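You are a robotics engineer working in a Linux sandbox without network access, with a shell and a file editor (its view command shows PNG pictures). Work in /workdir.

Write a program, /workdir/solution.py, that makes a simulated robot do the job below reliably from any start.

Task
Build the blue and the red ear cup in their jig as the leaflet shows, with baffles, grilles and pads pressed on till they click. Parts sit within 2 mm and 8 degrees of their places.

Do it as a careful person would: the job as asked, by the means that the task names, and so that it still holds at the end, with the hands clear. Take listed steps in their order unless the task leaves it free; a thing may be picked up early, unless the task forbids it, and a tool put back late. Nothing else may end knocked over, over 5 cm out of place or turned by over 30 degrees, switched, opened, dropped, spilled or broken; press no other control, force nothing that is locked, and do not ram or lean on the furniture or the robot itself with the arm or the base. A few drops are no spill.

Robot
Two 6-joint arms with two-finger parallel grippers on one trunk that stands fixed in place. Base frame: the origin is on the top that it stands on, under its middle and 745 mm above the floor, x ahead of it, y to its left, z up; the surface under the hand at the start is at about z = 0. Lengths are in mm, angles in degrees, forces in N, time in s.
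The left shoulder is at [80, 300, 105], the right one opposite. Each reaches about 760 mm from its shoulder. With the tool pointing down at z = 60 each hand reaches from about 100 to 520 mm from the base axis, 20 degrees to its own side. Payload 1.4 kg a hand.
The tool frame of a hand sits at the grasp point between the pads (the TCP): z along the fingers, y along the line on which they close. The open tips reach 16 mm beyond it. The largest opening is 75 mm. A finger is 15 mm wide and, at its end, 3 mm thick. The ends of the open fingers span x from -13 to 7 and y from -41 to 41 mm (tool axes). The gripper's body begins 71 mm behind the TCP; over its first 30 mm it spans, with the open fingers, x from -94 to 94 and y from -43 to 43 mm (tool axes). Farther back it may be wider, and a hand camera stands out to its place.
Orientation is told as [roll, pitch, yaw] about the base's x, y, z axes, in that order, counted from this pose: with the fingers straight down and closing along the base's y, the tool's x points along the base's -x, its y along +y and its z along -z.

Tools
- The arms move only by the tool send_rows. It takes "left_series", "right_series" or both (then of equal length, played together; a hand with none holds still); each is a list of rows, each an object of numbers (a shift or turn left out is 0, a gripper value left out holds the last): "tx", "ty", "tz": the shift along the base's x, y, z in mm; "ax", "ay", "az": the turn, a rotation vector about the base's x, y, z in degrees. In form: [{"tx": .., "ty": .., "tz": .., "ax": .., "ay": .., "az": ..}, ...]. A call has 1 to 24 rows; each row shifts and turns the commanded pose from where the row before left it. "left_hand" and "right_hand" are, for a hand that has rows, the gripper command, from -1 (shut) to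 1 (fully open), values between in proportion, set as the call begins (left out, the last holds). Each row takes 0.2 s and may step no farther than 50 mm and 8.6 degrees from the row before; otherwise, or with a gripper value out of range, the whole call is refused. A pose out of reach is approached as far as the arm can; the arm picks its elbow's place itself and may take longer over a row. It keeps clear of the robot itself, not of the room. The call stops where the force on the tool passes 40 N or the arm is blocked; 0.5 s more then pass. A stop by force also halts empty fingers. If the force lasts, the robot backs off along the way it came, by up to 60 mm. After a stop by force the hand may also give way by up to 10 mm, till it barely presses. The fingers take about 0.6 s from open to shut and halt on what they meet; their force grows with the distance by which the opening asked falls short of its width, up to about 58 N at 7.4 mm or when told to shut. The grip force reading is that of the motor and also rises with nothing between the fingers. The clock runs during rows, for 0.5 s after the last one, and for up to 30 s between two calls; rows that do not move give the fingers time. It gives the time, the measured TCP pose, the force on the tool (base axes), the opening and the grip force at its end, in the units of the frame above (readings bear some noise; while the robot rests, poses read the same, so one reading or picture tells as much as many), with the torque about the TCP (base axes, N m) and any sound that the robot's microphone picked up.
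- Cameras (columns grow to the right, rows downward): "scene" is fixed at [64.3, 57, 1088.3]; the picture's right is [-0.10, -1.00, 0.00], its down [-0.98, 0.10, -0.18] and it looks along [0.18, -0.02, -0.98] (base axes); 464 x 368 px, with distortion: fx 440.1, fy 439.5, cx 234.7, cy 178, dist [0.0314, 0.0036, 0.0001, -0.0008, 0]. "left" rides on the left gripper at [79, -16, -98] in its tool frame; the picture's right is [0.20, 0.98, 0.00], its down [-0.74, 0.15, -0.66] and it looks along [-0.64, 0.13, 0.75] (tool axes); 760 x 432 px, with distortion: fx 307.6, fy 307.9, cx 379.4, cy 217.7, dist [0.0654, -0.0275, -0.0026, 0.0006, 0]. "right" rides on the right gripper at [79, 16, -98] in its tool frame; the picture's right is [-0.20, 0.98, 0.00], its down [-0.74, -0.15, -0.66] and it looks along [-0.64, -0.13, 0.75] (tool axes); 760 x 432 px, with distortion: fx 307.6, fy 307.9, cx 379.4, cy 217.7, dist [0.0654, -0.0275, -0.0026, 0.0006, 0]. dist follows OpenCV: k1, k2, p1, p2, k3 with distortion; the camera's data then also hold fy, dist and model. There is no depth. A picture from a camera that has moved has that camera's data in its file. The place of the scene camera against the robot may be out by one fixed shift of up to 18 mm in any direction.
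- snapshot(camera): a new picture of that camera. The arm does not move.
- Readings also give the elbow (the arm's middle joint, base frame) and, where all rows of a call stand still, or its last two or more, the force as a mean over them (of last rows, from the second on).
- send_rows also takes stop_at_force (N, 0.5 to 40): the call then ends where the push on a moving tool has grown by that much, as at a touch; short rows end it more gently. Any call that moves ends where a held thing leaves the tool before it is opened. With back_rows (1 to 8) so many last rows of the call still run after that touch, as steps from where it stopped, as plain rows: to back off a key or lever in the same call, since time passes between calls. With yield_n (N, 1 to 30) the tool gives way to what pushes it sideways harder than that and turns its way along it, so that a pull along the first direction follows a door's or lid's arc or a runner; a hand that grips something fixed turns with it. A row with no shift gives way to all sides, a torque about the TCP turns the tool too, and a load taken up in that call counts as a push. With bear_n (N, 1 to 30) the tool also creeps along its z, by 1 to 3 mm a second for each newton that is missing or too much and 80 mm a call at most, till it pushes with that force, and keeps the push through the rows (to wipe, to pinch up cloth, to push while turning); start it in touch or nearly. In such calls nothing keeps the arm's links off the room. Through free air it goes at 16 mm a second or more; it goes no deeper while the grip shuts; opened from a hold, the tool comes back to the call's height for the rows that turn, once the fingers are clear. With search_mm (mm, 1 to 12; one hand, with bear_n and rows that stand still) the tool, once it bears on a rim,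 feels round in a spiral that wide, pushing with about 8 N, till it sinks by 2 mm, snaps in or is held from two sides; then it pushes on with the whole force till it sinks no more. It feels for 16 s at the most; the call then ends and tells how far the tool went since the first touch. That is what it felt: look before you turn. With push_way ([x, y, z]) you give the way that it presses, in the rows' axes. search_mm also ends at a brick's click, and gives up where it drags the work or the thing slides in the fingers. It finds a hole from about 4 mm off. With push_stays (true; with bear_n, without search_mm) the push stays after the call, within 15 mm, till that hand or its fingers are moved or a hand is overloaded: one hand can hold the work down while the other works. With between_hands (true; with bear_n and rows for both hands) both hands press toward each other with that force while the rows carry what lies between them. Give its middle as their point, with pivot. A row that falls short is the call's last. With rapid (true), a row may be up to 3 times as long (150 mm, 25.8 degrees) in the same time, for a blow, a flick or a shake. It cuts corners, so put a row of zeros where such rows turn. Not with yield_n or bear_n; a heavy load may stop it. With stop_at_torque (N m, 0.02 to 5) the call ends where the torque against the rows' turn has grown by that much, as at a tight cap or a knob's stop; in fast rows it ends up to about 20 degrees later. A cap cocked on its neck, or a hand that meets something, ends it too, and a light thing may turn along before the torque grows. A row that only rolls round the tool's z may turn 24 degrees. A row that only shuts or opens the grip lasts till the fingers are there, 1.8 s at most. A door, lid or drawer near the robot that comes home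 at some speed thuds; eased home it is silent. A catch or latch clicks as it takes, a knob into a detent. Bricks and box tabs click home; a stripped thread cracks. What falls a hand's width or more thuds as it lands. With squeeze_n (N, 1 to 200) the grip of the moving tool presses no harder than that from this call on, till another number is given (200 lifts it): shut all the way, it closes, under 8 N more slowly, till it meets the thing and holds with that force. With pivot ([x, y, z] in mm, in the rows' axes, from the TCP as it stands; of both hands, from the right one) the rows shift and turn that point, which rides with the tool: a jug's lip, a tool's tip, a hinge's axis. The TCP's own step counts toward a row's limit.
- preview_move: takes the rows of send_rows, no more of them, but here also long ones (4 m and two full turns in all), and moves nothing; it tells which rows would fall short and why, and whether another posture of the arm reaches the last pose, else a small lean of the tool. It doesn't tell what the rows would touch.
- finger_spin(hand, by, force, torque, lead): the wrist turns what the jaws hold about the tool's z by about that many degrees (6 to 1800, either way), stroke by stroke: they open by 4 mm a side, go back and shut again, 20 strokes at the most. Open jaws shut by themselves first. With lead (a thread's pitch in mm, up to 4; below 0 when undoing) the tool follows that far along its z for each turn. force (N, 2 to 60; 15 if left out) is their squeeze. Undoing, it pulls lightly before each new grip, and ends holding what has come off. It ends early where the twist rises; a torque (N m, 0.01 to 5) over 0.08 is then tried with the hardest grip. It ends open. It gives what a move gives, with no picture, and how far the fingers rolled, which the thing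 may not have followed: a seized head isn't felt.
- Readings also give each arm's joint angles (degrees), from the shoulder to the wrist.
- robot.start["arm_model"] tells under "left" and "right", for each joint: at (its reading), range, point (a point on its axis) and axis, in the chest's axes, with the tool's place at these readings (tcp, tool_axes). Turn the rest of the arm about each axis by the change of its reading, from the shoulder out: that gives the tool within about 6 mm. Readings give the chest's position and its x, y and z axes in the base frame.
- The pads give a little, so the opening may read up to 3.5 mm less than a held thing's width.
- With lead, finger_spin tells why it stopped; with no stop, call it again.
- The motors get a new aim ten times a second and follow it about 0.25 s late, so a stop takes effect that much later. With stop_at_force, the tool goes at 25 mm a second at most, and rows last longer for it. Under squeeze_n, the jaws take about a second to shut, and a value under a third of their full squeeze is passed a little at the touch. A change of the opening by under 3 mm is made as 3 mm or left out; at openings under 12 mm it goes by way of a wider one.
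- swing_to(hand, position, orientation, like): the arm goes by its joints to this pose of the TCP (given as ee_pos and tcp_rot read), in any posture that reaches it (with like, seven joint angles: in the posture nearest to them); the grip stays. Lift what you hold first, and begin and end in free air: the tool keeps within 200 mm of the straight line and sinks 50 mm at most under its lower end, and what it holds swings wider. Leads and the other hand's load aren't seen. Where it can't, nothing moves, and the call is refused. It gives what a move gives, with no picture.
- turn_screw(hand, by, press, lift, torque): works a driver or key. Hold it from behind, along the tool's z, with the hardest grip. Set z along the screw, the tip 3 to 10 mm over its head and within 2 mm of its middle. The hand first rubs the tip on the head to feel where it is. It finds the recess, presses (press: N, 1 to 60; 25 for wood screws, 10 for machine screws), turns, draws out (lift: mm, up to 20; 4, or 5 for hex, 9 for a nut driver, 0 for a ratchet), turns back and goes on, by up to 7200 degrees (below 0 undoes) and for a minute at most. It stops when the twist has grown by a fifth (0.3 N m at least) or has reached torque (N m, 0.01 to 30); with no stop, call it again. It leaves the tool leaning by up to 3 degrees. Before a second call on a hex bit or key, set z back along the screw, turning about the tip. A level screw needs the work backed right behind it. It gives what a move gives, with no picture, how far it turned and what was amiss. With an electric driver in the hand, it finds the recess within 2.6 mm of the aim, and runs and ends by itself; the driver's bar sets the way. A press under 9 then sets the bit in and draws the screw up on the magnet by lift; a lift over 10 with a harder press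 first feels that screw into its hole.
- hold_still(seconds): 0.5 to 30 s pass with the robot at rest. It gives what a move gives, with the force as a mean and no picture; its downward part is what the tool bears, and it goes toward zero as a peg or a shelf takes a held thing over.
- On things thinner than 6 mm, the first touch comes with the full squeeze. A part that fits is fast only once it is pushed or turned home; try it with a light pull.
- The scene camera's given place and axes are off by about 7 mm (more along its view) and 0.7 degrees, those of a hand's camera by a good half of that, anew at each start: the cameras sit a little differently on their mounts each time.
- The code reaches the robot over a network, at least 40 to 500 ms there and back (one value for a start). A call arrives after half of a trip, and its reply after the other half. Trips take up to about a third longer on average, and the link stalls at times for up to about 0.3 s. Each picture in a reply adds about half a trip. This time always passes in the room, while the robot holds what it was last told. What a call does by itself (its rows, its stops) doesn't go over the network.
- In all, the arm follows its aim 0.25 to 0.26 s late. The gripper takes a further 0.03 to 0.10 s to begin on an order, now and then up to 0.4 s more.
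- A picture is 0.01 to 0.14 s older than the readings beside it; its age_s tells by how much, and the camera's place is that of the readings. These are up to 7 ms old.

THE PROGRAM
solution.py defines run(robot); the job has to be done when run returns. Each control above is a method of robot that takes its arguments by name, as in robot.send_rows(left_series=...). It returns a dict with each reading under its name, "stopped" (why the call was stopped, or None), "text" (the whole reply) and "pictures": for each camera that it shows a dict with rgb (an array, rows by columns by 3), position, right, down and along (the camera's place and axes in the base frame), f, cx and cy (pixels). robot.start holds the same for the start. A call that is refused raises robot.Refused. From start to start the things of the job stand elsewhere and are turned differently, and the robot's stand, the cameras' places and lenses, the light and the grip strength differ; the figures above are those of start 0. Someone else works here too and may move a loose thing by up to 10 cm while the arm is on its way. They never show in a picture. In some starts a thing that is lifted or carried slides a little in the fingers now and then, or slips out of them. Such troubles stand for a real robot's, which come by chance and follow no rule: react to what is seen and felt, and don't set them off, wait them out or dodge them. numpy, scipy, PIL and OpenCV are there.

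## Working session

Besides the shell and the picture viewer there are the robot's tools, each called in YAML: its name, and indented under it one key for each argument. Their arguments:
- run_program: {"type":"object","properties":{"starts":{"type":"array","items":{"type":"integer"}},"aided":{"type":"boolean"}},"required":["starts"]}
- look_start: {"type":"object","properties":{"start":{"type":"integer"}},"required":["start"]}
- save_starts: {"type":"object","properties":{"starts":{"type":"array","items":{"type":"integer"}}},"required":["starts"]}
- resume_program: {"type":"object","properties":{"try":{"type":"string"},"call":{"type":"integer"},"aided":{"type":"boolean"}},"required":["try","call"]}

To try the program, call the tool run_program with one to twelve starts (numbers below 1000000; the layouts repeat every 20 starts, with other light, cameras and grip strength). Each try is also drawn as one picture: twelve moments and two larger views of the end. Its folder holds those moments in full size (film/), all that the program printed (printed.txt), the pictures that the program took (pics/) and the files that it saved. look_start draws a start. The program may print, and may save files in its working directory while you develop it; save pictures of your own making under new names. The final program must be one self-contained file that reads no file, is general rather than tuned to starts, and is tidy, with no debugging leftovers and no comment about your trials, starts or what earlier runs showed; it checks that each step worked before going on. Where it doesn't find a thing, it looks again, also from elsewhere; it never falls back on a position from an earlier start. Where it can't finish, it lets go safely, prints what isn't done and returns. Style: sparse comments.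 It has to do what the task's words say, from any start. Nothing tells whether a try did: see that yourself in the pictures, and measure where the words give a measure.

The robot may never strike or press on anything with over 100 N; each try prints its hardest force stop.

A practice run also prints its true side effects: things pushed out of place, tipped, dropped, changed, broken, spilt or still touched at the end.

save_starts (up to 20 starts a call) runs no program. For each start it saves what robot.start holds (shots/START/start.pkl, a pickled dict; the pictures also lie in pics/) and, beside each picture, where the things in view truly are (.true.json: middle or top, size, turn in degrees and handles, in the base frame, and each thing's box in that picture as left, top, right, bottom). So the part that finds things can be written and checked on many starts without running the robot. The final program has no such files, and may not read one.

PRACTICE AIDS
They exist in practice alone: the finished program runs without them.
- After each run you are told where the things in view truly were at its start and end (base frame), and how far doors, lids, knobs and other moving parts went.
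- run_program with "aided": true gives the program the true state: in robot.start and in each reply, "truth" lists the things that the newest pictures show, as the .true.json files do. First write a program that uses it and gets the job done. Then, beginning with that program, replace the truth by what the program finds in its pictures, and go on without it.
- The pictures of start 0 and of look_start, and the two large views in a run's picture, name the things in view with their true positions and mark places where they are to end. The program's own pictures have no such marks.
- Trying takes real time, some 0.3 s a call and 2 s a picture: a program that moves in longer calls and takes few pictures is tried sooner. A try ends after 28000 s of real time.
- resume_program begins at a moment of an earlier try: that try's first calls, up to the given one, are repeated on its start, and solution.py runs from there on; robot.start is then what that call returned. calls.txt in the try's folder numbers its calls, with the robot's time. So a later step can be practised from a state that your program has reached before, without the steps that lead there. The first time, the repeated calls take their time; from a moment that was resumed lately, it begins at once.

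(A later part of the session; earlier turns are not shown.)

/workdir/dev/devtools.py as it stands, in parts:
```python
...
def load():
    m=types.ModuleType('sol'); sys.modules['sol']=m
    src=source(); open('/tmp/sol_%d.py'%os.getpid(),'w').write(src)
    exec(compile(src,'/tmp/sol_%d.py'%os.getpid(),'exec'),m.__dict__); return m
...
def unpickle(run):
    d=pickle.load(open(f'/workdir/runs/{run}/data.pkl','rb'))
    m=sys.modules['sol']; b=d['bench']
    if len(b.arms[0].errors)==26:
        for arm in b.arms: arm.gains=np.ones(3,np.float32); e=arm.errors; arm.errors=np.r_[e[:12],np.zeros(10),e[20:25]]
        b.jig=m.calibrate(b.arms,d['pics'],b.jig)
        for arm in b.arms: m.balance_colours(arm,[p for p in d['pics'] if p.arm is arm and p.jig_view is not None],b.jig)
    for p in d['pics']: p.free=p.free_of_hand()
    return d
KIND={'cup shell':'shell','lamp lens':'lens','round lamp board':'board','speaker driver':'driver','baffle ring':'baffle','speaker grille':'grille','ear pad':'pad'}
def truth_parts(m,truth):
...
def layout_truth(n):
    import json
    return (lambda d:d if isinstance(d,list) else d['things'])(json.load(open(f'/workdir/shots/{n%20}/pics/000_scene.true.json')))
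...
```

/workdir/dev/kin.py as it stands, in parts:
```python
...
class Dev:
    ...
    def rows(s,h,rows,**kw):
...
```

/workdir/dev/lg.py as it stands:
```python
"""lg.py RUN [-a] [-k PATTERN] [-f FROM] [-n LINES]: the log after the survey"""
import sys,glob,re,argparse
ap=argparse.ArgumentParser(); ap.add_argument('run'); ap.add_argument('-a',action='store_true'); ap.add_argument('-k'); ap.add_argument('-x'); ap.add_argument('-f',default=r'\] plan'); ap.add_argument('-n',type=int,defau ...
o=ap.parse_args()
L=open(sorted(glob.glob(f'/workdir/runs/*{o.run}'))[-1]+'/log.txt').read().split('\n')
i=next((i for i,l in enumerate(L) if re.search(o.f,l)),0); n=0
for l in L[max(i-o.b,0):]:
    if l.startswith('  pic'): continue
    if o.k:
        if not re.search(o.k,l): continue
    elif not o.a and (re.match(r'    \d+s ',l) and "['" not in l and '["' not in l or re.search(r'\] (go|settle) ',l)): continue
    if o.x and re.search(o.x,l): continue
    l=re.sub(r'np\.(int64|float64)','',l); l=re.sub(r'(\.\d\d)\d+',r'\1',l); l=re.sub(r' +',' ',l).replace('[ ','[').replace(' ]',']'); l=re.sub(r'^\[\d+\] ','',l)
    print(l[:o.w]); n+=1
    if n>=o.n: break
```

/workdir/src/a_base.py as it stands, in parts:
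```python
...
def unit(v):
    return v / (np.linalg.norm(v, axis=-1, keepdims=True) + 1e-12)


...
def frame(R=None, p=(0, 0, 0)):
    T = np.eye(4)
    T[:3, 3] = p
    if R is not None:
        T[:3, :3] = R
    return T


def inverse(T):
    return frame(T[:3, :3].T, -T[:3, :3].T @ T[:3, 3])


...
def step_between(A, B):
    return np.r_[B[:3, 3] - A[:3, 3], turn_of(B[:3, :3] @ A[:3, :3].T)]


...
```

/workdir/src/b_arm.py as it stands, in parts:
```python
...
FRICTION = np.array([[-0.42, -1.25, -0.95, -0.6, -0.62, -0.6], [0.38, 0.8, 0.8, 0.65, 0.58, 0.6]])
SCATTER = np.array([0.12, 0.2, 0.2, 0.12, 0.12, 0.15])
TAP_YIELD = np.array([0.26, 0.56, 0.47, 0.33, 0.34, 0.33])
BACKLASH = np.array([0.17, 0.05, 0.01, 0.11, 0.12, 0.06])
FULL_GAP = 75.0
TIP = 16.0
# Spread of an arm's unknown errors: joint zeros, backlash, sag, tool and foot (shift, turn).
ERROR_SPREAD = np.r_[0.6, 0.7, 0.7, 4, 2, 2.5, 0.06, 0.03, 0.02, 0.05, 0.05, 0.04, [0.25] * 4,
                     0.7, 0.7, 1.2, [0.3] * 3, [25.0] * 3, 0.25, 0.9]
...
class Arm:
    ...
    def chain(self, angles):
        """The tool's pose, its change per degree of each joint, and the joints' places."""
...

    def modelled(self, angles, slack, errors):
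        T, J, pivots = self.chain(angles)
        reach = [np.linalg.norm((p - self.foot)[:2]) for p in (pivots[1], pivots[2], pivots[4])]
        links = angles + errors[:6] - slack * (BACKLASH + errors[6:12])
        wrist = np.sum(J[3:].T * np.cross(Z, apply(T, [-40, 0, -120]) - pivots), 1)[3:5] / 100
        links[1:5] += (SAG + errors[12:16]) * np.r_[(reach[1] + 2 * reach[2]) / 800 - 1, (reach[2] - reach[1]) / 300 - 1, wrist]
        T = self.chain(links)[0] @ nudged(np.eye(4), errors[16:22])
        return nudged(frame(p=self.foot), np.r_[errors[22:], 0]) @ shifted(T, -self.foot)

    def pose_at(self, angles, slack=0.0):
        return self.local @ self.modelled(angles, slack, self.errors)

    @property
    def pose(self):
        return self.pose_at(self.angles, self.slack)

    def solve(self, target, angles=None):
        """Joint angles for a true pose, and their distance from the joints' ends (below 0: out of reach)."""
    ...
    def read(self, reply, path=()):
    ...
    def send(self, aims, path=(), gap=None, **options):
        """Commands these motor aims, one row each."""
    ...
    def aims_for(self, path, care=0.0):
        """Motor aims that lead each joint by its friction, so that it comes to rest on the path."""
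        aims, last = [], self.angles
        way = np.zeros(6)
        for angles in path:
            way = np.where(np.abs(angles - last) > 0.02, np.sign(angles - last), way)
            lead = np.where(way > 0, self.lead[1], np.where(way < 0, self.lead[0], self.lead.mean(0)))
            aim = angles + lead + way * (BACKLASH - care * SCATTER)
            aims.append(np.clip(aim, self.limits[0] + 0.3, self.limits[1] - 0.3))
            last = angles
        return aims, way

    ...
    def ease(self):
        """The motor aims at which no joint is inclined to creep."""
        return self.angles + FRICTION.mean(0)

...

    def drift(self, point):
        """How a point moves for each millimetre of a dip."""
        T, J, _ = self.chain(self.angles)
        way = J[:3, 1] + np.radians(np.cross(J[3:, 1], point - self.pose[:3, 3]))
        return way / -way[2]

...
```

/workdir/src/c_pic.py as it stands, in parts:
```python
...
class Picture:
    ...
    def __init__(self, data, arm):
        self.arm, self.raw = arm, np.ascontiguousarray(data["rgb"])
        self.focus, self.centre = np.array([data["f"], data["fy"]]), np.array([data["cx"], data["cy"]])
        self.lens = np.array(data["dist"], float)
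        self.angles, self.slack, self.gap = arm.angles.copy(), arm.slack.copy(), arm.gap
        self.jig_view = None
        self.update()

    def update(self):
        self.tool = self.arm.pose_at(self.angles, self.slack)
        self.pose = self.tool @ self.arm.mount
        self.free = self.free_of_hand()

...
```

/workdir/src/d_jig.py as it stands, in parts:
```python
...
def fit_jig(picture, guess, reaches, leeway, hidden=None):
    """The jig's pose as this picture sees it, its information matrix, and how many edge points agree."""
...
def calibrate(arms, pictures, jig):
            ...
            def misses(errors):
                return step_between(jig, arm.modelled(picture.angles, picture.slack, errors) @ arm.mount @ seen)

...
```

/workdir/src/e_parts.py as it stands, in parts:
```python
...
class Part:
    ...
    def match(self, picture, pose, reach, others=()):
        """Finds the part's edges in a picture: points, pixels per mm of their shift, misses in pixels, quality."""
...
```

```bash
cd /workdir; ls runs/017_start21 runs/017_start21/film; python dev/lg.py start21 -a -f 'plan baffle' -n 400 | tail -120
```

```text
runs/017_start21:
calls.txt
data.pkl
film
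film.png
log.txt
pics
printed.txt
solution.py

runs/017_start21/film:
00_0s.png
01_23s.png
02_46s.png
03_77s.png
04_105s.png
05_138s.png
06_174s.png
07_221s.png
08_276s.png
09_366s.png
10_456s.png
11_542s.png
anchor 155 0.85 [0.77 -0.3 0.21 0.12 0.04 -0.04]
 sight shell pic 87 agr 0.63 at [297.2 -135.7 19.8] tilt 0.0 moved [0.3 0.1 -0.2 -0. 0. 0.]
 sight baffle pic 87 agr 0.88 at [296.3 -132.7 57.7] tilt 0.7 moved [-0.1 0. -0.3 -0.1 0.5 0.]
 468s r n4 tip [297. -134.1 39.1] F [0. 0.6 3.1] gap 54.8 
 469s r n2 tip [296.6 -136. 39.3] F [-1.7 -0.1 -0.6] gap 54.8 
settle right 1 [0.25 0.18 -0.12 0.35 -0.19 -0.21]
anchor 143 0.75 [-0.86 1.36 0.32 0.16 -0.08 0.15]
 sight shell pic 88 agr 0.43 at [297.8 -135.5 20.2] tilt 0.0 moved [0.9 0.2 0.2 -0. 0. 0.]
 sight baffle pic 88 agr 0.87 at [296.4 -137.4 40.1] tilt 0.6 moved [0. 0. 0. -0. -0.3 0.]
aim [-1.66 -2.49 -0.] 8.07 0.6
 470s r n2 tip [298. -134.6 38.] F [-1.7 -2.1 -1.7] gap 54.8 
 472s r n2 tip [296.9 -135.6 38.2] F [-1.1 -1.2 -0.7] gap 54.8 
 472s r n2 tip [298.1 -135. 36.2] F [0.3 -0.8 -1.5] gap 54.8 
 474s r n2 tip [296.4 -136.1 36.4] F [-1.1 0.2 -0.1] gap 54.8 
 474s r n2 tip [298.2 -135.1 36.1] F [0.1 1. -0.7] gap 54.8 
 475s r n2 tip [297.1 -135.7 37.3] F [-1.5 -1.2 -0.3] gap 54.8 
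 476s r n2 tip [298.8 -134.5 37.1] F [1.5 1. -0.3] gap 54.8 
 477s r n2 tip [296.8 -135.8 37.5] F [0.3 0.2 -0.1] gap 54.8 
 478s r n2 tip [297.8 -135.2 37.5] F [-0.5 0.8 -0.8] gap 54.8 
settle right 9 [-0.19 -0.1 -0.29 -0.06 -0.01 -1.08]
anchor 153 0.77 [-0.99 -1. -0.42 -0.16 -0.04 0.02]
 sight shell pic 89 agr 0.55 at [297.2 -135.6 20.] tilt 0.0 moved [0.3 0.2 -0. -0. 0. -0.]
 sight baffle pic 89 agr 0.91 at [298.7 -134.3 39.] tilt 0.3 moved [-0. -0. 0. 0.1 -0. -0.]
aim [0.86 0.83 -0.] 7.03 0.3
 480s r n2 tip [296.6 -136. 37.9] F [-2.5 -1.6 -1.1] gap 54.8 
 480s r n2 tip [298.6 -134.7 37.7] F [0.6 0.9 -0.6] gap 54.8 
 482s r n2 tip [296.8 -135.9 37.4] F [-0.9 0.4 -0.8] gap 54.8 
 482s r n2 tip [298.6 -134.7 37.2] F [0.4 -0.9 -1.4] gap 54.8 
 483s r n2 tip [297.2 -135.6 37.4] F [-0.5 -0.6 0.3] gap 54.8 
 484s r n2 tip [298.1 -134.9 37.2] F [-0.6 -0.3 -1.] gap 54.8 
 485s r n2 tip [297.4 -135.4 37.4] F [-1.2 -0.6 -1.1] gap 54.8 
settle right 7 [0.31 0.17 -0.29 -0.06 -0.33 -1.3]
anchor 153 0.78 [-0.02 0.2 0.24 0.04 -0.08 0.06]
 sight shell pic 90 agr 0.46 at [297.8 -135.5 20.3] tilt 0.0 moved [0.9 0.3 0.3 -0. 0. 0.]
 sight baffle pic 90 agr 0.93 at [296.7 -135.6 38.2] tilt 0.2 moved [0.2 0.1 -0.1 -0. -0.2 0.]
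aim [-0.93 -0.39 -0.] 6.22 0.2
 487s r n2 tip [298.2 -134.9 36.7] F [-0.2 -0.2 -1.7] gap 54.8 
 488s r n2 tip [296.4 -136. 36.9] F [-0.4 0.1 -0.8] gap 54.8 
 488s r n2 tip [298. -135. 36.8] F [-1.2 -2.1 -2.1] gap 54.8 
 490s r n2 tip [296.8 -135.9 37.1] F [-2.5 -1.2 -1.4] gap 54.8 
 490s r n2 tip [298.1 -135. 36.9] F [-0.2 -0.2 -1.] gap 54.8 
 491s r n2 tip [295.9 -136.4 37.4] F [-3. -2. -1.9] gap 54.8 
 492s r n2 tip [298.3 -134.9 37.1] F [-0.9 -0.9 -1.2] gap 54.8 
 493s r n2 tip [296.3 -136.2 37.2] F [-1.1 -1. -0.6] gap 54.8 
 494s r n2 tip [297.7 -135.2 37.] F [-1.3 -0.5 -1.6] gap 54.8 
settle right 9 [-0.16 -0.12 0.23 -0.14 0.02 -1.46]
anchor 155 0.78 [-1.41 -0.71 -0.5 -0.07 0.06 0.07]
 sight shell pic 91 agr 0.54 at [297.2 -135.6 20.] tilt 0.0 moved [0.3 0.2 -0. 0. 0. -0.]
 sight baffle pic 91 agr 0.93 at [298.9 -134.5 38.7] tilt 0.3 moved [-0.1 -0. -0. 0.1 0.1 0.]
aim [1.18 0.64 -0.] 6.68 0.3
 496s r n2 tip [296.8 -135.8 37.8] F [0.2 0. 0.4] gap 54.8 
 496s r n2 tip [297.5 -135.3 37.8] F [-1.3 -1.2 -1.3] gap 54.8 
settle right 2 [0.11 0. -0.51 -0.14 -0.26 -1.22]
 498s r n6 tip [296.9 -135.7 33.7] F [-3.2 -2.5 2.7] gap 54.8 
dipped 0 [0.05 0.14 2.94] [-3.2 -2.5 2.7]
 500s r n4 tip [296.9 -135.7 33.4] F [-4.8 -3.6 3.8] gap 54.8 
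dipped 0 [0.11 0.13 2.69] [-4.8 -3.6 3.8]
 504s r n17 tip [296.8 -135.7 33.4] F [-3.8 -2.3 4.5] gap 54.8 
dipped 0.5 [-0.01 0.12 2.65] [-3.8 -2.3 4.5]
 508s r n17 tip [296.8 -135.7 33.4] F [-3.9 -2.2 5.1] gap 54.8 
dipped 1.5 [-0.04 0.1 2.63] [-3.9 -2.2 5.1]
anchor 148 0.76 [0.29 0.03 -0.29 0.03 -0.18 -0.08]
 sight shell pic 92 agr 0.39 at [297.4 -135.3 20.2] tilt 0.0 moved [0.5 0.5 0.2 -0. 0. 0.]
 sight baffle pic 92 agr 0.82 at [295.7 -136.2 34.6] tilt 1.3 moved [-0.6 -0.2 0.2 0.3 -1.6 0.1]
seated [-1.27 -0.56 2.62] 1.3 [-0.07 1.02]
 509s r n3 tip [295.9 -136.3 32.2] F [-1.2 -0.7 -0.6] gap 61.8 {'right_hand': 0.65} 
 511s r n6 tip [296.4 -136. 52.5] F [-0.2 1.1 -3.6] gap 61.8 
anchor 155 0.76 [-0.92 -0.88 0.02 -0. -0.03 -0.04]
 sight shell pic 93 agr 0.14 at [297. -135.7 20.] tilt 0.0 moved [0. -0. 0. -0. 0. 0.]
 sight baffle pic 93 agr 0.90 at [296.1 -135.5 34.3] tilt 1.7 moved [0.6 0.8 -0.3 0.2 -2.4 0.]
left [-0.72 0.22 2.3] 1.7 [-0.68 1.15]
 512s r n3 tip [297.4 -137.8 45.3] F [-0.1 -1.8 2.4] gap 46.7 {'right_hand': -0.04} 
 513s r n2 tip [298.6 -135.6 44.1] F [1.1 -0.5 2.] gap 37.7 
 514s r n2 tip [297.3 -135.7 40.5] F [0.2 0.4 -0.1] gap 37.7 
 515s r n2 tip [297.3 -135.4 40.5] F [-0.1 -1.6 0.] gap 37.7 
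 516s r n2 tip [297.4 -135.4 40.5] F [0. 0.3 -0.2] gap 37.7 
 517s r n2 tip [297.3 -135.5 40.5] F [-0.4 0. -0.2] gap 37.7 
 518s r n2 tip [297.3 -135.5 40.5] F [-0.4 -0.3 0.1] gap 37.7 
 519s r n2 tip [297.4 -135.5 40.3] F [0.4 0.5 0.8] gap 37.7 
settle right 6 [-0.49 -0.25 -0.55 0.05 -0.53 0.39]
 522s r n10 tip [297.3 -135.6 39.6] F [4. 3.3 8.9] gap 37.7 {'bear_n': 6, 'push_way': [0, 0, -1]} 
press 6 [0.4 0.1 1.3 -0. 0.5 -0.4] [4. 3.3 8.9]
 524s r n10 tip [297.1 -135.7 39.3] F [5.3 2.8 12.4] gap 37.7 {'bear_n': 10, 'push_way': [0, 0, -1]} 
press 10 [0.2 -0. 1. 0.2 0.2 -0.4] [5.3 2.8 12.4]
 527s r n10 tip [297.2 -135.6 39.] F [2.5 1.7 17.4] gap 37.7 {'bear_n': 15, 'push_way': [0, 0, -1]} 
press 15 [0.2 0.1 0.7 0.4 -0.1 -0.4] [2.5 1.7 17.4]
 529s r n10 tip [297.4 -135.5 37.9] F [3. 2.1 21.2] gap 37.7 {'bear_n': 20, 'push_way': [0, 0, -1]} ['heard: snap']
press 20 [0.5 0.2 -0.4 0.6 -0.5 -0.3] [3. 2.1 21.2]
 532s r n10 tip [296.8 -135.9 37.4] F [1.6 0.1 26.1] gap 37.7 {'bear_n': 25, 'push_way': [0, 0, -1]} 
press 25 [-0.1 -0.2 -0.9 0.8 -0.8 -0.3] [1.6 0.1 26.1]
 534s r n10 tip [295.8 -136.6 35.3] F [0.9 1.4 30.4] gap 37.7 {'bear_n': 30, 'push_way': [0, 0, -1]} 
press 30 [-1.1 -0.9 -3. 0.7 -0.7 -0.4] [0.9 1.4 30.4]
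 536s r n6 tip [297.4 -134.7 38.7] F [-2.1 -1.2 18.1] gap 37.7 
anchor 169 0.82 [0.11 0.88 -0.76 0.03 0.08 0.07]
 sight shell pic 94 agr 0.11 at [296.9 -135.5 20.] tilt 0.0 moved [0. 0.3 0. -0. 0. -0.]
 sight baffle pic 94 agr 0.83 at [296.7 -135.2 32.4] tilt 1.6 moved [0.6 0.3 -1.9 0.5 -0.1 0.]
pressed [-0.12 0.56 0.4] 1.6 [-0.68 0.28]
plan driver blue 1.57 ((240), 4)
 542s r n10 tip [305.2 -167.1 34.3] F [-2.5 -0.4 0.2] gap 45.2 ['stops so far: 1, the hardest at 40 N', 'stopped in row 5 (right hand): the force on the tool passed its l
EXC Traceback (most recent call last):
 File "solution.py", line 24, in run
 try: m.take(b,part,mv)
 ~~~~~~^^^^^^^^^^^
 File "/tmp/sol_3551.py", line 1493, in take
 bench.park(bench.other(arm))
 ~~~~~~~~~~^^^^^^^^^^^^^^^^^^
 File "/tmp/sol_3551.py", line 1188, in park
 if arm.parked is not arm.angles and self.visit(arm, *PARKING):
 ~~~~~~~~~~^^^^^^^^^^^^^^^
 File "/tmp/sol_3551.py", line 1183, in visit
 if self.go(arm, target, gap):
 ~~~~~~~^^^^^^^^^^^^^^^^^^
 File "/tmp/sol_3551.py", line 1172, in go
 arm.run(path, gap=gap, rest=2)
 ~~~~~~~^^^^^^^^^^^^^^^^^^^^^^^
 File "/tmp/sol_3551.py", line 253, in run
 raise Trouble("the %s arm was stopped (%s)" % (self.side, reply["stopped"] or "out of reach"))
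sol.Trouble: the right arm was stopped (stopped in row 5 (right hand): the force on the tool passed its limit at 40 N (the readings are from after the stop); the commande
```

```bash
cd /workdir; cat > dev/stiff.py <<'E'
import sys; sys.path.insert(0,'/workdir/dev')
import devtools as D, numpy as np
np.set_printoptions(precision=3,suppress=True,linewidth=200)
m=D.load()
for run in sys.argv[1:]:
    d=D.unpickle(run); b=d['bench']
    for arm in b.arms:
        L=[];Tq=[]
        for side,aim,before,ang,F,M,t in d['sends']:
            if side!=arm.side or t>330 and run.startswith('017'): continue
            T,J,_=arm.chain(ang)
            tau=np.degrees(J[:3]).T@F/1000+J[3:].T@M
            L.append(aim-ang); Tq.append(tau)
        L=np.array(L);Tq=np.array(Tq)
        out=[]
        for j in range(6):
            ok=np.abs(L[:,j])<3
            for _ in range(3):
                k=np.polyfit(L[ok,j],-Tq[ok,j],1); r=-Tq[:,j]-np.polyval(k,L[:,j]); ok&=np.abs(r)<2.5*r[ok].std()
            out.append((k[0],k[1],r[ok].std()))
        print(run,arm.side,len(L)); print(np.array(out).T)
E
python dev/stiff.py 017_start21 012_start22 012_start35; grep -n "bear_n" runs/017_start21/calls.txt | tail -2 | cut -c1-400; grep -o "stopped in row 5.*" runs/017_start21/log.txt | cut -c1-600
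```

```text
017_start21 left 99
[[ 0.471 -0.234  1.967 -0.404  0.04   0.109]
 [ 0.057 -0.261 -0.471 -0.225 -0.012  0.015]
 [ 0.203  0.535  0.796  0.978  0.105  0.045]]
017_start21 right 72
[[ 0.576 -0.082  1.895  0.163  0.143  0.016]
 [-0.035 -0.029  0.003  0.012  0.044 -0.013]
 [ 0.173  0.508  0.68   0.869  0.13   0.059]]
012_start22 left 25
[[ 0.524 -0.604  2.339 -0.154  0.126  0.032]
 [ 0.1   -0.224  0.164  0.284  0.008 -0.03 ]
 [ 0.254  0.222  0.527  1.45   0.182  0.148]]
012_start22 right 26
[[ 0.528 -0.641  2.29  -0.154  0.061  0.049]
 [-0.044 -0.242 -0.078  0.069  0.045 -0.007]
 [ 0.215  0.296  0.881  1.438  0.141  0.148]]
012_start35 left 25
[[ 0.777 -0.63   1.877 -0.34   0.228  0.042]
 [ 0.096 -0.227 -0.007  0.061 -0.001  0.014]
 [ 0.231  0.181  0.543  1.416  0.222  0.139]]
012_start35 right 17
[[ 0.58  -0.453  1.998 -1.103  0.236  0.089]
 [ 0.015 -0.077 -0.001  0.146  0.042 -0.016]
 [ 0.217  0.593  1.138  1.403  0.205  0.144]]
stopped in row 5 (right hand): the force on the tool passed its limit at 40 N (the readings are from after the stop); the commanded pose is now the measured one']
stopped in row 5 (right hand): the force on the tool passed its limit at 40 N (the readings are from after the stop); the commanded pose is now the measured one)
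```

```bash
cd /workdir; cat > dev/stiff.py <<'E'
import sys; sys.path.insert(0,'/workdir/dev')
import devtools as D, numpy as np
np.set_printoptions(precision=3,suppress=True,linewidth=200)
m=D.load()
for run in sys.argv[1:]:
    d=D.unpickle(run); b=d['bench']
    for arm in b.arms:
        A=[];B=[]
        for side,aim,before,ang,F,M,t in d['sends']:
            if side!=arm.side or t>330 and run.startswith('017') or np.abs(aim-ang).max()>3: continue
            T,J,_=arm.chain(ang)
            Js=np.vstack([np.degrees(J[:3])/1000,J[3:]])
            A.append(-np.linalg.inv(Js.T)*(aim-ang)); B.append(np.r_[F,M])
        A=np.array(A);B=np.array(B)
        for name,s in(('F',slice(0,3)),('M',slice(3,6))):
            k,*_=np.linalg.lstsq(A[:,s].reshape(-1,6),B[:,s].ravel(),rcond=None)
            print(run,arm.side,name,k,(B[:,s]-A[:,s]@k).std(0),B[:,s].std(0))
a=b.arms[0]; print(a.pivots,a.axes,a.rest)
E
python dev/stiff.py 017_start21 012_start22; tail -12 runs/017_start21/calls.txt | cut -c1-300
```

```text
017_start21 left F [ 0.474  0.785  0.682 -0.244 -0.156  0.028] [1.437 1.441 0.881] [2.881 3.029 2.031]
017_start21 left M [-0.024 -0.005  0.003  0.053  0.089  0.052] [0.034 0.034 0.029] [0.043 0.047 0.042]
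017_start21 right F [ 0.673  0.803  0.738  0.067 -0.182 -0.08 ] [1.275 0.893 0.929] [3.243 1.974 2.368]
017_start21 right M [ 0.026  0.006 -0.018  0.086  0.12   0.05 ] [0.032 0.033 0.032] [0.045 0.054 0.045]
012_start22 left F [ 0.542  0.961  0.496 -0.284 -0.734  0.014] [1.154 0.93  0.866] [4.772 3.688 2.892]
012_start22 left M [-0.02   0.013 -0.018  0.068  0.135  0.044] [0.029 0.029 0.041] [0.061 0.053 0.063]
012_start22 right F [ 0.517  0.937  0.661 -0.099 -0.543  0.027] [1.578 1.106 1.189] [4.921 3.628 3.104]
012_start22 right M [-0.044  0.    -0.008  0.078  0.124  0.045] [0.029 0.031 0.04 ] [0.052 0.056 0.063]
[[ 60.  300.   64.1]
 [ 80.  299.8 105. ]
 [192.8 298.6 343.7]
 [444.8 295.9 354.4]
 [483.4 295.5 279.8]
 [443.4 295.5 245.1]] [[ 0.     0.    -1.   ]
 [ 0.011  1.     0.   ]
 [ 0.011  1.     0.   ]
 [ 0.011  1.     0.   ]
 [ 1.    -0.01  -0.013]
 [ 0.013  0.013  1.   ]] [[ -1.     -0.005  -0.013 397.6  ]
 [ -0.005   1.     -0.013 293.5  ]
 [  0.013  -0.013  -1.    114.7  ]
 [  0.      0.      0.      1.   ]]
441 518.0 s send_rows
442 519.0 s send_rows
443 521.6 s send_rows
444 524.2 s send_rows
445 526.7 s send_rows
446 529.3 s send_rows
447 531.9 s send_rows
448 534.5 s send_rows
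449 536.3 s send_rows
450 536.3 s snapshot
451 540.8 s preview_move
452 542.3 s send_rows
```

```bash
cd /workdir; cat > dev/lash.py <<'E'
import sys; sys.path.insert(0,'/workdir/dev')
import devtools as D, numpy as np, re
np.set_printoptions(precision=2,suppress=True,linewidth=200)
m=D.load(); run=sys.argv[1]
d=D.unpickle(run); b=d['bench']; P=d['pics']
L=open(f'/workdir/runs/{run}/log.txt').read().split('\n')
n=0; last=None; hist=[]
for i,l in enumerate(L):
    if re.match(r'    \d+s ',l): hist.append(d['sends'][n]); n+=1
    g=re.match(r'  pic (\d+)',l)
    if g and 'anchor' in L[i+1]:
        p=P[int(g.group(1))]; arm=p.arm
        seen,inf,c,sh=m.fit_jig(p,b.jig,(4,2,2),[2,2,2,.5,.5,.5])
        true=b.jig@m.inverse(seen)@p.pose@m.inverse(arm.mount)
        mod=arm.modelled(p.angles,0,arm.errors)
        tip=m.frame(p=16*m.Z)
        e=m.step_between(mod@tip,true@tip)[:3]
        e1=m.step_between(mod@tip,arm.modelled(p.angles,p.slack,arm.errors)@tip)[:3]
        out=m.unit((mod[:3,3]-arm.foot)*[1,1,0]); B=np.array([out,np.cross(m.Z,out),m.Z])
        s=[h for h in hist if h[0]==arm.side][-1]
        print(p.index,arm.side[0],'true-mod0',B@e,'slackmodel',B@e1,'slack',p.slack,'last move',s[3]-s[2],'lead',s[1]-s[3])
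E
python dev/lash.py 017_start21 | cut -c1-200 | sed 's/  */ /g' | tail -32
```

```text
50 l true-mod0 [-0.86 1.11 -0.22] slackmodel [-0.38 0.44 -0.14] slack [ 0.62 -0.15 -1. -0.99 0.78 1. ] last move [-0. -0.01 -0.01 0. 0.02 0.43] lead [-0.02 -0.22 -0.07 -0.08 -0.04 -0.37]
51 l true-mod0 [-0.57 1.47 -0.11] slackmodel [-0.09 0.59 -0.21] slack [ 0.87 -0.71 1. -0.77 0.64 -0.52] last move [-0. -0.01 -0.05 -0.54 0.01 -0. ] lead [-0.02 -0.22 -0.03 0.39 -0.03 -0.06]
52 l true-mod0 [-0.42 1.02 0.86] slackmodel [ 0.24 0.36 -0.11] slack [ 0.28 -0.14 -0.11 1. -0.51 -0.01] last move [-0.04 0.12 -0.19 0.19 -0.01 -0.01] lead [ 0.02 1.45 0.11 -0.17 -0.01 0.01]
53 l true-mod0 [-0.82 0.72 -1.01] slackmodel [ 0.15 -0.06 -0.55] slack [ 0.14 -1. -0.22 1. 0.61 -0.53] last move [-0.02 -0.1 -4.31 4.69 0.05 -0. ] lead [-0.01 -1.19 -0.49 0.11 -0.04 0.17]
57 r true-mod0 [-0.57 -0.42 0.28] slackmodel [-0.09 -0.91 0.32] slack [ 0.9 1. 1. -1. -1. -0.79] last move [ 37.3 12.97 -15.99 3.53 -1.06 -3.98] lead [ 0.09 0.67 0.65 -0.55 -0.22 
58 r true-mod0 [-0.55 0.39 -0.63] slackmodel [0.19 0.81 0.12] slack [-0.74 0.92 -1. 1. 0.84 -0.39] last move [ 0.05 0.44 -0. 0.21 0.33 -0.09] lead [-0.07 -0.42 -0.07 -0.17 -0.19 0.09]
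59 r true-mod0 [-0.52 0.05 -0.24] slackmodel [-0.19 0.48 0.22] slack [-0.51 1. -0.54 -1. 0.47 0.69] last move [-0.01 0.02 -0.01 -0.52 -0. -0. ] lead [-0.01 -0.25 -0.06 0.49 -0.02 0. ]
60 r true-mod0 [-0.72 -0.17 -0.13] slackmodel [0.33 0.2 0.27] slack [-0.1 1. 1. 0.77 0.62 1. ] last move [ 0.15 0. -0.01 0.72 0.06 0.12] lead [-0.17 -0.23 -0.07 -0.58 -0.08 -0.07]
61 r true-mod0 [-0.74 0.51 -0.04] slackmodel [0.21 0.78 0.06] slack [-1. 0.07 1. 0.46 -0.01 -1. ] last move [-0. -0.04 0.01 0.01 -0. -0.3 ] lead [-0.02 -0.22 -0.08 0.01 -0.02 0.28]
62 r true-mod0 [-0.79 -0.07 0.21] slackmodel [0.17 0.25 0.14] slack [-0.17 1. -1. 0.93 0.25 -1. ] last move [-0.03 0.4 -0.45 0.46 -0.08 -0.02] lead [ 0.01 1.53 0.37 -0.43 0.06 0.02]
63 r true-mod0 [ 0.12 0.5 -0.04] slackmodel [0.32 0.91 0.26] slack [-0.99 1. 1. 0.76 0.52 -0.52] last move [-0.21 -0.55 -3.9 4.86 0.08 -0.01] lead [-0.35 -1.59 -0.36 0.24 0.05 0.08]
67 l true-mod0 [-0.49 -0.11 -1.04] slackmodel [-0.22 1.13 -0.48] slack [ 1. -1. 0.19 -1. -0.96 -0.41] last move [56.43 -8.28 2.74 4.14 -1.82 -4.24] lead [-0.18 -1.59 1.28 -1. -0.59 -0.83]
68 l true-mod0 [-0.62 -0.11 -0.16] slackmodel [-0.01 -0.04 0.02] slack [-0.16 -0.2 1. -0.56 -0.15 1. ] last move [ 0.03 -0. -0.04 -0.54 -0.1 0.01] lead [-0.05 -0.05 -0.03 0.34 0.08 0.01]
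69 l true-mod0 [-0.87 0.48 -0.72] slackmodel [-0.3 0.47 -0.43] slack [ 0.62 -0.75 -0.35 -0.72 0.7 1. ] last move [ 0.03 0.42 0.01 -0.21 -0. 0.11] lead [-0.05 -0.49 -0.09 0.15 -0.02 -0.09]
70 l true-mod0 [-0.81 0.75 -0.4 ] slackmodel [-0.08 0.69 -0.07] slack [ 0.84 -0.31 0.7 -0.76 0.54 1. ] last move [-0.02 0.01 -0.01 -0.41 0.01 -0.01] lead [-0. -0.29 -0.06 0.3 -0.03 0.01]
71 l true-mod0 [-0.81 0.74 -0.39] slackmodel [-0.13 0.63 -0.38] slack [ 0.89 -1. 1. -0.86 0.78 0.17] last move [ 0.01 -0.03 0.04 -0.04 0.01 0.07] lead [-0.03 -0.22 -0.12 0.03 -0.03 -0.07]
72 l true-mod0 [-0.49 -0.39 0.77] slackmodel [ 0.22 -0.27 -0.11] slack [-0.55 -0.51 1. 0.51 -1. -0.25] last move [ 0.01 0.09 -0.12 0.09 -0. 0.01] lead [-0.03 1.38 0.05 -0.07 -0.02 -0.01]
73 l true-mod0 [-0.6 -0.62 -1.21] slackmodel [-0.02 -1.09 -0.63] slack [-0.91 -1. -1. 0.97 0.97 -0.64] last move [-0.15 -1.43 -7.06 8.74 0.03 -0.12] lead [-0.1 -1.66 -0.51 0.11 -0.19 -0.01]
78 l true-mod0 [-0.13 0.05 0.23] slackmodel [0.36 1.09 0.04] slack [ 1. 0.05 0.34 1. -1. -0.53] last move [ 50.39 18.23 -32.77 15.46 -1.91 -4.42] lead [-0.03 0.97 -0.11 -0.51 -0.35 -0.
79 l true-mod0 [-0.72 0.02 -0.25] slackmodel [ 0.28 -0.14 0.23] slack [-0.3 0.49 0.21 0.9 -0.34 1. ] last move [ 0.02 0.17 -0.04 0.18 0.02 0.04] lead [-0.04 -0.23 -0.01 -0.15 -0.04 -0.01]
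80 l true-mod0 [-0.35 -0.02 -0.06] slackmodel [-0.16 -0.36 -0.27] slack [-0.66 -0.78 1. -0.82 -1. -0.39] last move [-0.06 -0.06 0.07 -0.64 -0.07 -0.03] lead [ 0.04 -0.16 -0.14 0.42 0.05 0.03]
81 l true-mod0 [-0.29 0.29 0.84] slackmodel [ 0.06 -0.42 -0.31] slack [-0.71 -0.3 -1. 1. -1. -0.6 ] last move [-0.03 0.07 -0.11 0.09 -0.09 -0.01] lead [ 0.01 1.49 0.04 -0.06 0.07 0.01]
82 l true-mod0 [-0.66 0.01 -1.14] slackmodel [ 0.01 -0.77 -0.64] slack [-0.8 -1. -1. 0.97 0.22 -0.18] last move [-0.07 -0.12 -4. 4.36 0.08 -0.09] lead [-0.04 -1.41 -0.72 0.33 -0.15 0.15]
83 l true-mod0 [-0.51 2.74 4.73] slackmodel [-0.14 0.67 -0.35] slack [ 1. -1. 1. -0.91 1. 0.11] last move [ 0.6 1.06 -2.21 1.76 0.61 -0.06] lead [ 0.24 4.56 -12.6 12.35 0.46 
87 r true-mod0 [-0.65 -0.1 0.01] slackmodel [-0.21 -0.92 -0.06] slack [ 0.93 -0.5 0.45 -1. -1. -1. ] last move [ 54.81 -15.58 16.83 -0.11 -2.17 -10.02] lead [-0.08 -1.6 1.25 -0.88 -0.25 
88 r true-mod0 [-0.53 0.05 0.22] slackmodel [0.29 0.65 0.09] slack [-0.48 0.2 1. 0.83 0.85 -1. ] last move [ 0.12 -0.09 0. 0.42 0.4 -0.19] lead [-0.14 -0.13 -0.08 -0.29 -0.26 0.14]
89 r true-mod0 [-0.45 0.1 0.14] slackmodel [-0.1 0.21 0.14] slack [-0.61 0.26 1. -1. -0.96 -1. ] last move [ 0.01 -0.02 0.01 -0.38 0.01 -0.26] lead [-0.03 -0.2 -0.09 0.31 -0.03 0.23]
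90 r true-mod0 [-0.51 -0.23 0.02] slackmodel [ 0.31 -0.04 0.15] slack [-0.31 0.49 1. 0.9 -0.94 -0.38] last move [-0.04 -0. -0.06 0.34 -0. -0.02] lead [ 0.02 -0.22 -0.01 -0.26 -0.02 0.02]
91 r true-mod0 [-0.5 -0.14 0.07] slackmodel [-0.26 -0.05 0.1 ] slack [-0.28 0.62 -0.9 -1. -0.7 1. ] last move [ 0.01 -0.01 -0.02 -0.5 -0.02 0. ] lead [-0.03 -0.23 -0.05 0.38 -0. -0. ]
92 r true-mod0 [-0.41 -0.22 0.55] slackmodel [ 0.27 -0.23 0.27] slack [-0.12 1. 1. 0.57 -1. 0.12] last move [ 0.01 0.6 -0.68 0.71 0.01 0.01] lead [-0.03 1.63 0.61 -0.68 -0.03 -0.01]
93 r true-mod0 [ 0.26 0.73 -0.01] slackmodel [ 0.22 0.7 -0.09] slack [-1. -0.47 0.77 0.77 -0.25 -1. ] last move [-0.19 -0.98 -3.63 4.57 0.09 -0.09] lead [-0.08 -1.52 -0.62 0.53 0.65 -0.02]
94 r true-mod0 [-0.77 -0.67 1.16] slackmodel [-0.06 -0.17 0.32] slack [ 0.73 1. 1. -1. 0.99 -1. ] last move [ 0.31 0.04 -0.91 0.61 0.25 -0.09] lead [ 0.29 0.56 -6.11 7.45 0.79 -0.76]
```

```bash
cd /workdir; cat > dev/lash.py <<'E'
import sys; sys.path.insert(0,'/workdir/dev')
import devtools as D, numpy as np, re, pickle
np.set_printoptions(precision=3,suppress=True,linewidth=200)
m=D.load(); groups=[]
for run in sys.argv[1:]:
    d=D.unpickle(run); b=d['bench']; P=d['pics']
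    L=open(f'/workdir/runs/{run}/log.txt').read().split('\n')
    n=0; last={}; rows={'left':[],'right':[]}
    for i,l in enumerate(L):
        if re.match(r'    \d+s ',l): last[d['sends'][n][0]]=d['sends'][n]; n+=1
        g=re.match(r'  pic (\d+)',l)
        if not g: continue
        p=P[int(g.group(1))]; arm=p.arm; s=last[arm.side]; lead=s[1]-p.angles
        if np.abs(lead).max()>3 or (run.startswith('017') and p.index>83 and arm.side=='left'): continue
        if 'anchor' in L[i+1]:
            seen,inf,c,sh=m.fit_jig(p,b.jig,(4,2,2),[2,2,2,.5,.5,.5]); seen=m.inverse(p.pose)@seen
        elif p.jig_view is not None: seen,inf=p.jig_view
        else: continue
        def miss(e,da=0): return m.step_between(b.jig,arm.modelled(p.angles+da,0,e)@arm.mount@seen)
        r=miss(arm.errors)
        Je=np.array([miss(arm.errors+.02*e)-r for e in np.eye(len(arm.errors))]).T/.02
        Ja=np.array([miss(arm.errors,.02*e)-r for e in np.eye(6)]).T/.02
        W=np.linalg.cholesky(np.linalg.inv(np.linalg.inv(inf+1e-4*np.eye(6))+np.diag([.02]*3+[.002]*3))).T
        rows[arm.side].append((W@r,W@Je,W@Ja,lead,p.slack,'anchor' in L[i+1],p.angles,s[4],s[5]))
    groups+=[rows['left'],rows['right']]
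pickle.dump((groups,m.ERROR_SPREAD),open('/tmp/lash.pkl','wb'))
E
cat > dev/lash2.py <<'E'
import numpy as np,pickle
np.set_printoptions(precision=3,suppress=True,linewidth=200)
groups,SP=pickle.load(open('/tmp/lash.pkl','rb')); ne=len(SP)+6
mid=np.array([-0.02,-0.22,-0.07,0.02,-0.02,0])
def fit(name,feats):
    nf=6*len(feats); N=nf+ne*len(groups); A=[];B=[];C=[]
    for gi,g in enumerate(groups):
        for r,Je,Ja,lead,slack,close,*_ in g:
            a=np.zeros((6,N))
            for k,f in enumerate(feats): a[:,6*k:6*k+6]=-Ja*f(lead-mid,slack)
            a[:,nf+gi*ne:nf+gi*ne+len(SP)]=Je
            A.append(a);B.append(-r);C.append(close)
    A=np.array(A);B=np.array(B);C=np.array(C); w=np.ones(len(A))
    pr=np.r_[np.ones(nf),np.tile(np.r_[1/SP**2,np.ones(6)],len(groups))]
    for _ in range(4):
        H=np.einsum('n,nij,nik->jk',w,A,A,optimize=True)+np.diag(pr); x=np.linalg.solve(H,np.einsum('n,nij,ni->j',w,A,B))
        res=np.linalg.norm(A@x-B,axis=1); w=1/np.maximum(1,res/3)
    print(name,'far %.2f close %.2f'%(res[~C].mean(),res[C].mean())); print(x[:nf].reshape(-1,6)); print(' +-',np.sqrt(np.diag(np.linalg.inv(H)))[:6])
fit('none',[lambda l,s:0*l])
fit('slack',[lambda l,s:s])
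fit('lead',[lambda l,s:l])
fit('lead+slack',[lambda l,s:l,lambda l,s:s])
for w in(.15,.4): fit('lead+tanh %s'%w,[lambda l,s:l,lambda l,s:np.tanh(l/w)])
E
python dev/lash.py 017_start21 012_start22 012_start23 012_start26 012_start35 012_start38 && python dev/lash2.py
```

```text
Traceback (most recent call last):
  File "/workdir/dev/lash.py", line 6, in <module>
    d=D.unpickle(run); b=d['bench']; P=d['pics']
  File "/workdir/dev/devtools.py", line 39, in unpickle
    b.jig=m.calibrate(b.arms,d['pics'],b.jig)
          ~~~~~~~~~~~^^^^^^^^^^^^^^^^^^^^^^^^
  File "/tmp/sol_3855.py", line 643, in calibrate
    jig = nudged(jig, np.r_[change[-3:-1], 0, 0, 0, change[-1]])
  File "/tmp/sol_3855.py", line 52, in nudged
    return frame(turn(step[3:]) @ T[:3, :3], T[:3, 3] + step[:3])
                                  ~^^^^^^^^
TypeError: 'NoneType' object is not subscriptable
```

```bash
cd /workdir; python dev/lash.py 017_start21 012_start22 012_start26 012_start35 012_start38 2>&1 | tail -3; ls -la /tmp/lash.pkl; for r in 22 23 26 35 38; do tail -2 runs/012_start$r/log.txt | cut -c1-150; done
```

```text
    return frame(turn(step[3:]) @ T[:3, :3], T[:3, 3] + step[:3])
                                  ~^^^^^^^^
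TypeError: 'NoneType' object is not subscriptable
    156s r n7 tip [ 295.7 -409.4  133.3] F [ 5.4 -1.4  2.3] gap 0.0  
[112] errors [ 0.16 -0.05  0.48 -0.05 -0.07  0.9  -0.03  0.01 -0.   -0.   -0.01  0.    0.3   0.58 -0.06 -0.15 -2.15  0.17 -0.22  0.07  3.21 -1.24 -1.4
sol.Trouble: the right arm was stopped (stopped in row 10 (right hand): the arm was blocked; the commanded pose is now the measured one)

    201s r n7 tip [ 294.8 -408.7  133.8] F [ 6.4 -2.5  2.3] gap 0.0  
[126] errors [ 0.56 -0.35  0.56 -2.11  2.2  -1.07 -0.03 -0.   -0.01  0.01 -0.05 -0.    0.18  0.14  0.03  0.18 -1.01 -0.05 -0.32 -0.09 -6.28  2.98  1.6
sol.Trouble: the right arm was stopped (stopped in row 8 (right hand): the arm was blocked (forearm on something outside); the commanded pose is now t

sol.Trouble: the jig was not found
ls: cannot access '/tmp/lash.pkl': No such file or directory
```

```bash
cd /workdir; ls runs; python dev/lash.py 017_start21 012_start22 012_start26 012_start21 014_start21 011_start0 2>&1 | tail -3; python dev/lash2.py
```

```text
002_start1
003_start0
004_start0
005_start0
006_start0
006_start4
007_start4
008_start4
009_start4
010_start4
011_start0
012_start21
012_start22
012_start23
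012_start26
012_start35
012_start38
013_start21
014_start21
015_start21
016_start21
017_start21
none far 5.08 close 3.83
[[0. 0. 0. 0. 0. 0.]]
 +- [1. 1. 1. 1. 1. 1.]
slack far 3.05 close 3.62
[[0.14  0.052 0.046 0.052 0.028 0.058]]
 +- [0.004 0.006 0.004 0.005 0.006 0.011]
lead far 2.45 close 3.13
[[0.518 0.068 0.039 0.086 0.162 0.125]]
 +- [0.011 0.004 0.005 0.008 0.012 0.016]
lead+slack far 2.05 close 2.69
[[ 0.352  0.066  0.027  0.063  0.089  0.141]
 [ 0.072 -0.002  0.029  0.023  0.015 -0.008]]
 +- [0.014 0.004 0.005 0.01  0.015 0.022]
lead+tanh 0.15 far 2.25 close 3.14
[[ 0.178  0.061  0.046  0.033  0.195  0.121]
 [ 0.119  0.012 -0.007  0.032 -0.016  0.   ]]
 +- [0.037 0.012 0.015 0.027 0.033 0.049]
lead+tanh 0.4 far 2.28 close 3.13
[[-0.197  0.069  0.06   0.016  0.179  0.159]
 [ 0.369  0.002 -0.021  0.05  -0.01  -0.027]]
 +- [0.08  0.016 0.018 0.039 0.06  0.081]
```

```bash
cd /workdir; cat > /tmp/t.py <<'E'
import sys; sys.path.insert(0,'/workdir/dev')
import devtools as D, numpy as np
np.set_printoptions(precision=2,suppress=True,linewidth=200)
m=D.load(); d=D.unpickle('017_start21'); b=d['bench']; arm=b.arms[1]
S=[s for s in d['sends'] if s[0]=='right' and 515<s[6]<537]
for s in S: print(s[6],s[3],s[4],s[5])
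T,J,_=arm.chain(S[-3][3]); J[:3]+=np.radians(np.cross(J[3:].T,16*T[:3,2])).T
Js=np.degrees(J[:3])/1000
for k in ([.8,.8,.8,.1,.1,.1],[1.4,1.4,1.4,.175,.175,.175]):
    k=np.array(k); C=J[:3]@np.diag(1/k)@Js.T   # mm per N
    print(np.linalg.solve(C,[0,0,-20]), 'aim offsets for 30 N',Js.T@[0,0,-30]/k, J@(Js.T@[0,0,-30]/k))
E
python /tmp/t.py
```

```text
515.1 [ 33.65  17.34 101.12  64.31  88.68  -4.28] [-0.1 -1.6  0. ] [ 0.01 -0.05 -0.01]
516.1 [ 33.65  17.32 101.13  64.29  88.68  -4.48] [ 0.   0.3 -0.2] [ 0.   -0.04 -0.01]
517.1 [ 33.62  17.33 101.12  64.31  88.69  -4.49] [-0.4  0.  -0.2] [ 0.03 -0.07 -0.01]
518.0 [ 33.65  17.34 101.11  64.31  88.68  -4.48] [-0.4 -0.3  0.1] [ 0.   -0.1   0.02]
519.0 [ 33.61  17.38 101.09  64.32  88.7   -4.49] [0.4 0.5 0.8] [ 0.01 -0.12  0.01]
521.6 [ 33.58  17.26 101.32  64.04  88.71  -4.51] [4.  3.3 8.9] [-0.06 -0.01  0.01]
524.2 [ 33.56  16.9  101.79  63.6   88.7   -4.48] [ 5.3  2.8 12.4] [-0.05  0.01  0.03]
526.7 [ 33.63  16.51 102.31  63.03  88.66  -4.48] [ 2.5  1.7 17.4] [-0.09 -0.01  0.02]
529.3 [ 33.61  16.2  102.91  62.31  88.71  -4.43] [ 3.   2.1 21.2] [-0.26 -0.16  0.07]
531.9 [ 33.62  15.74 103.57  61.75  88.7   -4.43] [ 1.6  0.1 26.1] [-0.16 -0.08  0.03]
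534.5 [ 33.58  15.87 104.04  61.41  88.71  -4.41] [ 0.9  1.4 30.4] [-0.06 -0.13  0.05]
536.3 [ 33.88  15.92 103.13  62.02  88.96  -4.5 ] [-2.1 -1.2 18.1] [ 0.07 -0.14 -0.07]
[-0.19 -0.09 -7.22] aim offsets for 30 N [  0.     9.98   7.29 -14.58   0.22  -0.32] [ 10.43   5.79 -83.46  -1.67   2.11   0.32]
[ -0.33  -0.16 -12.63] aim offsets for 30 N [ 0.    5.7   4.17 -8.33  0.13 -0.18] [  5.96   3.31 -47.69  -0.95   1.21   0.18]
```

```bash
cd /workdir; python - <<'E'
import re
p='src/b_arm.py'; s=open(p).read()
s=s.replace('''BACKLASH = np.array([0.17, 0.05, 0.01, 0.11, 0.12, 0.06])
''','''# A link lags behind its motor by the backlash, and by a share of the motor's lead.
BACKLASH = np.array([0.075, 0.01, 0.025, 0.025, 0.02, 0.01])
FLEX = np.array([0.35, 0.066, 0.03, 0.063, 0.09, 0.13])
LAG = BACKLASH + FLEX * np.ptp(FRICTION, axis=0) / 2
STIFFNESS = np.array([1.05, 1.05, 1.05, 0.13, 0.13, 0.13])  # N m for each degree of lead
''')
s=s.replace('''# Spread of an arm's unknown errors: joint zeros, backlash, sag, tool and foot (shift, turn).
ERROR_SPREAD = np.r_[0.6, 0.7, 0.7, 4, 2, 2.5, 0.06, 0.03, 0.02, 0.05, 0.05, 0.04, [0.25] * 4,''','''# Spread of an arm's unknown errors: joint zeros, lag, sag, tool and foot (shift, turn).
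ERROR_SPREAD = np.r_[0.6, 0.7, 0.7, 4, 2, 2.5, [0.3] * 6, [0.25] * 4,''')
s=s.replace("def modelled(self, angles, slack, errors):","def modelled(self, angles, lag, errors):")
s=s.replace("links = angles + errors[:6] - slack * (BACKLASH + errors[6:12])","links = angles + errors[:6] - lag * (1 + errors[6:12])")
s=s.replace('''    def pose_at(self, angles, slack=0.0):
        return self.local @ self.modelled(angles, slack, self.errors)

    @property
    def pose(self):
        return self.pose_at(self.angles, self.slack)
''','''    def pose_at(self, angles, lag=0.0):
        return self.local @ self.modelled(angles, lag, self.errors)

    @property
    def lag(self):
        lead = self.aim - self.ease()
        return BACKLASH * self.slack + FLEX * np.r_[np.clip(lead[0], -0.5, 0.5), lead[1:]]

    @property
    def pose(self):
        return self.pose_at(self.angles, self.lag)
''')
s=s.replace("aim = angles + lead + way * (BACKLASH - care * SCATTER)","aim = angles + lead + way * (LAG - care * SCATTER)")
s=s.replace('''    def drift(self, point):''','''    def bear(self, force, point=TIP * Z, rows=4):
        """Pushes straight down at a point of the tool, with about this force beyond the joints' friction."""
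        T, J, _ = self.chain(self.angles)
        torque = -force * np.degrees(J[2] + np.radians(np.cross(J[3:].T, T[:3, :3] @ point))[:, 2]) / 1000
        lead = torque / STIFFNESS
        aim = self.ease() + lead + np.clip(lead, -1, 1) * np.ptp(FRICTION, axis=0) / 2
        aim = np.clip(aim, self.limits[0] + 0.3, self.limits[1] - 0.3)
        return self.send([self.aim + (aim - self.aim) * min(i / rows, 1) for i in range(1, rows + 3)])

    def drift(self, point):''')
open(p,'w').write(s)
p='src/c_pic.py'; s=open(p).read()
s=s.replace("self.angles, self.slack, self.gap = arm.angles.copy(), arm.slack.copy(), arm.gap","self.angles, self.lag, self.gap = arm.angles.copy(), arm.lag, arm.gap")
s=s.replace("self.arm.pose_at(self.angles, self.slack)","self.arm.pose_at(self.angles, self.lag)")
open(p,'w').write(s)
p='src/d_jig.py'; s=open(p).read()
s=s.replace("picture.slack","picture.lag"); open(p,'w').write(s)
p='dev/devtools.py'; s=open(p).read()
s=s.replace("    if len(b.arms[0].errors)==26:","    for p in d['pics']:\n        if not hasattr(p,'lag'): p.lag=p.slack*m.LAG\n    if len(b.arms[0].errors)==26:")
open(p,'w').write(s)
E
grep -n "slack" src/*.py | grep -v "^src/e_parts"
```

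```text
src/b_arm.py:42:        self.slack = np.zeros(6)
src/b_arm.py:74:        return BACKLASH * self.slack + FLEX * np.r_[np.clip(lead[0], -0.5, 0.5), lead[1:]]
src/b_arm.py:94:        self.slack = np.clip(self.slack + (angles - self.angles) / BACKLASH, -1, 1)
src/b_arm.py:213:        wanted = np.abs(change) + (1 - self.slack * way) * BACKLASH
src/i_handle.py:20:    part.fit([picture], reaches, leeway, beside(bench, part), slack=0.01)
```

```bash
cd /workdir; python - <<'E'
import cv2,numpy as np
ims=[cv2.resize(cv2.imread(f'shots/{n}/pics/000_scene.png')[60:300,:],None,fx=1.7,fy=1.7,interpolation=cv2.INTER_CUBIC) for n in (1,2,3,6,15,18)]
cv2.imwrite('/tmp/v.png',np.vstack([np.hstack(ims[i:i+2]) for i in (0,2,4)]))
E
python - <<'E'
import sys; sys.path.insert(0,'/workdir/dev')
import devtools as D
for n in (1,2):
    print(n,[(t['name'][:12],t['centre'],t['tilt']) for t in D.layout_truth(n)])
E
```

```text
1 [('cup shell', [114.0, 128.0, 12.0], 0), ('lamp lens', [507.0, 291.0, 5.0], 0), ('speaker driv', [201.0, 23.0, 6.0], 0), ('cup shell', [286.0, -313.0, 18.0], 0), ('round lamp b', [395.0, -130.0, 7.0], 0), ('speaker driv', [500.0, -406.0, 6.0], 0), ('baffle ring', [399.0, 260.0, 18.0], 0), ('speaker gril', [317.0, 265.0, 16.0], 0), ('ear pad', [496.0, 220.0, 8.0], 0), ('baffle ring', [399.0, -430.0, 18.0], 0), ('speaker gril', [317.0, -435.0, 16.0], 0), ('ear pad', [266.0, -219.0, 12.0], 7), ('leaflet', [600.0, -89.0, 133.0], 0), ('small pad ca', [657.0, 395.0, 50.0], 0), ('small driver', [657.0, -555.0, 50.0], 0)]
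2 [('cup shell', [400.0, 428.0, 12.0], 0), ('lamp lens', [465.0, -130.0, 5.0], 0), ('round lamp b', [229.0, 399.0, 7.0], 0), ('speaker driv', [437.0, 37.0, 6.0], 0), ('cup shell', [171.0, -287.0, 12.0], 0), ('lamp lens', [475.0, -212.0, 5.0], 0), ('round lamp b', [468.0, -451.0, 7.0], 0), ('speaker driv', [322.0, -133.0, 14.0], 0), ('baffle ring', [399.0, 310.0, 18.0], 0), ('speaker gril', [397.0, 181.0, 10.0], 0), ('ear pad', [211.0, -23.0, 8.0], 0), ('baffle ring', [399.0, -380.0, 18.0], 0), ('speaker gril', [317.0, -385.0, 16.0], 0), ('ear pad', [291.0, -229.0, 14.0], 0), ('small pad ca', [657.0, 445.0, 50.0], 0), ('leaflet', [611.0, -54.0, 133.0], 0)]
```

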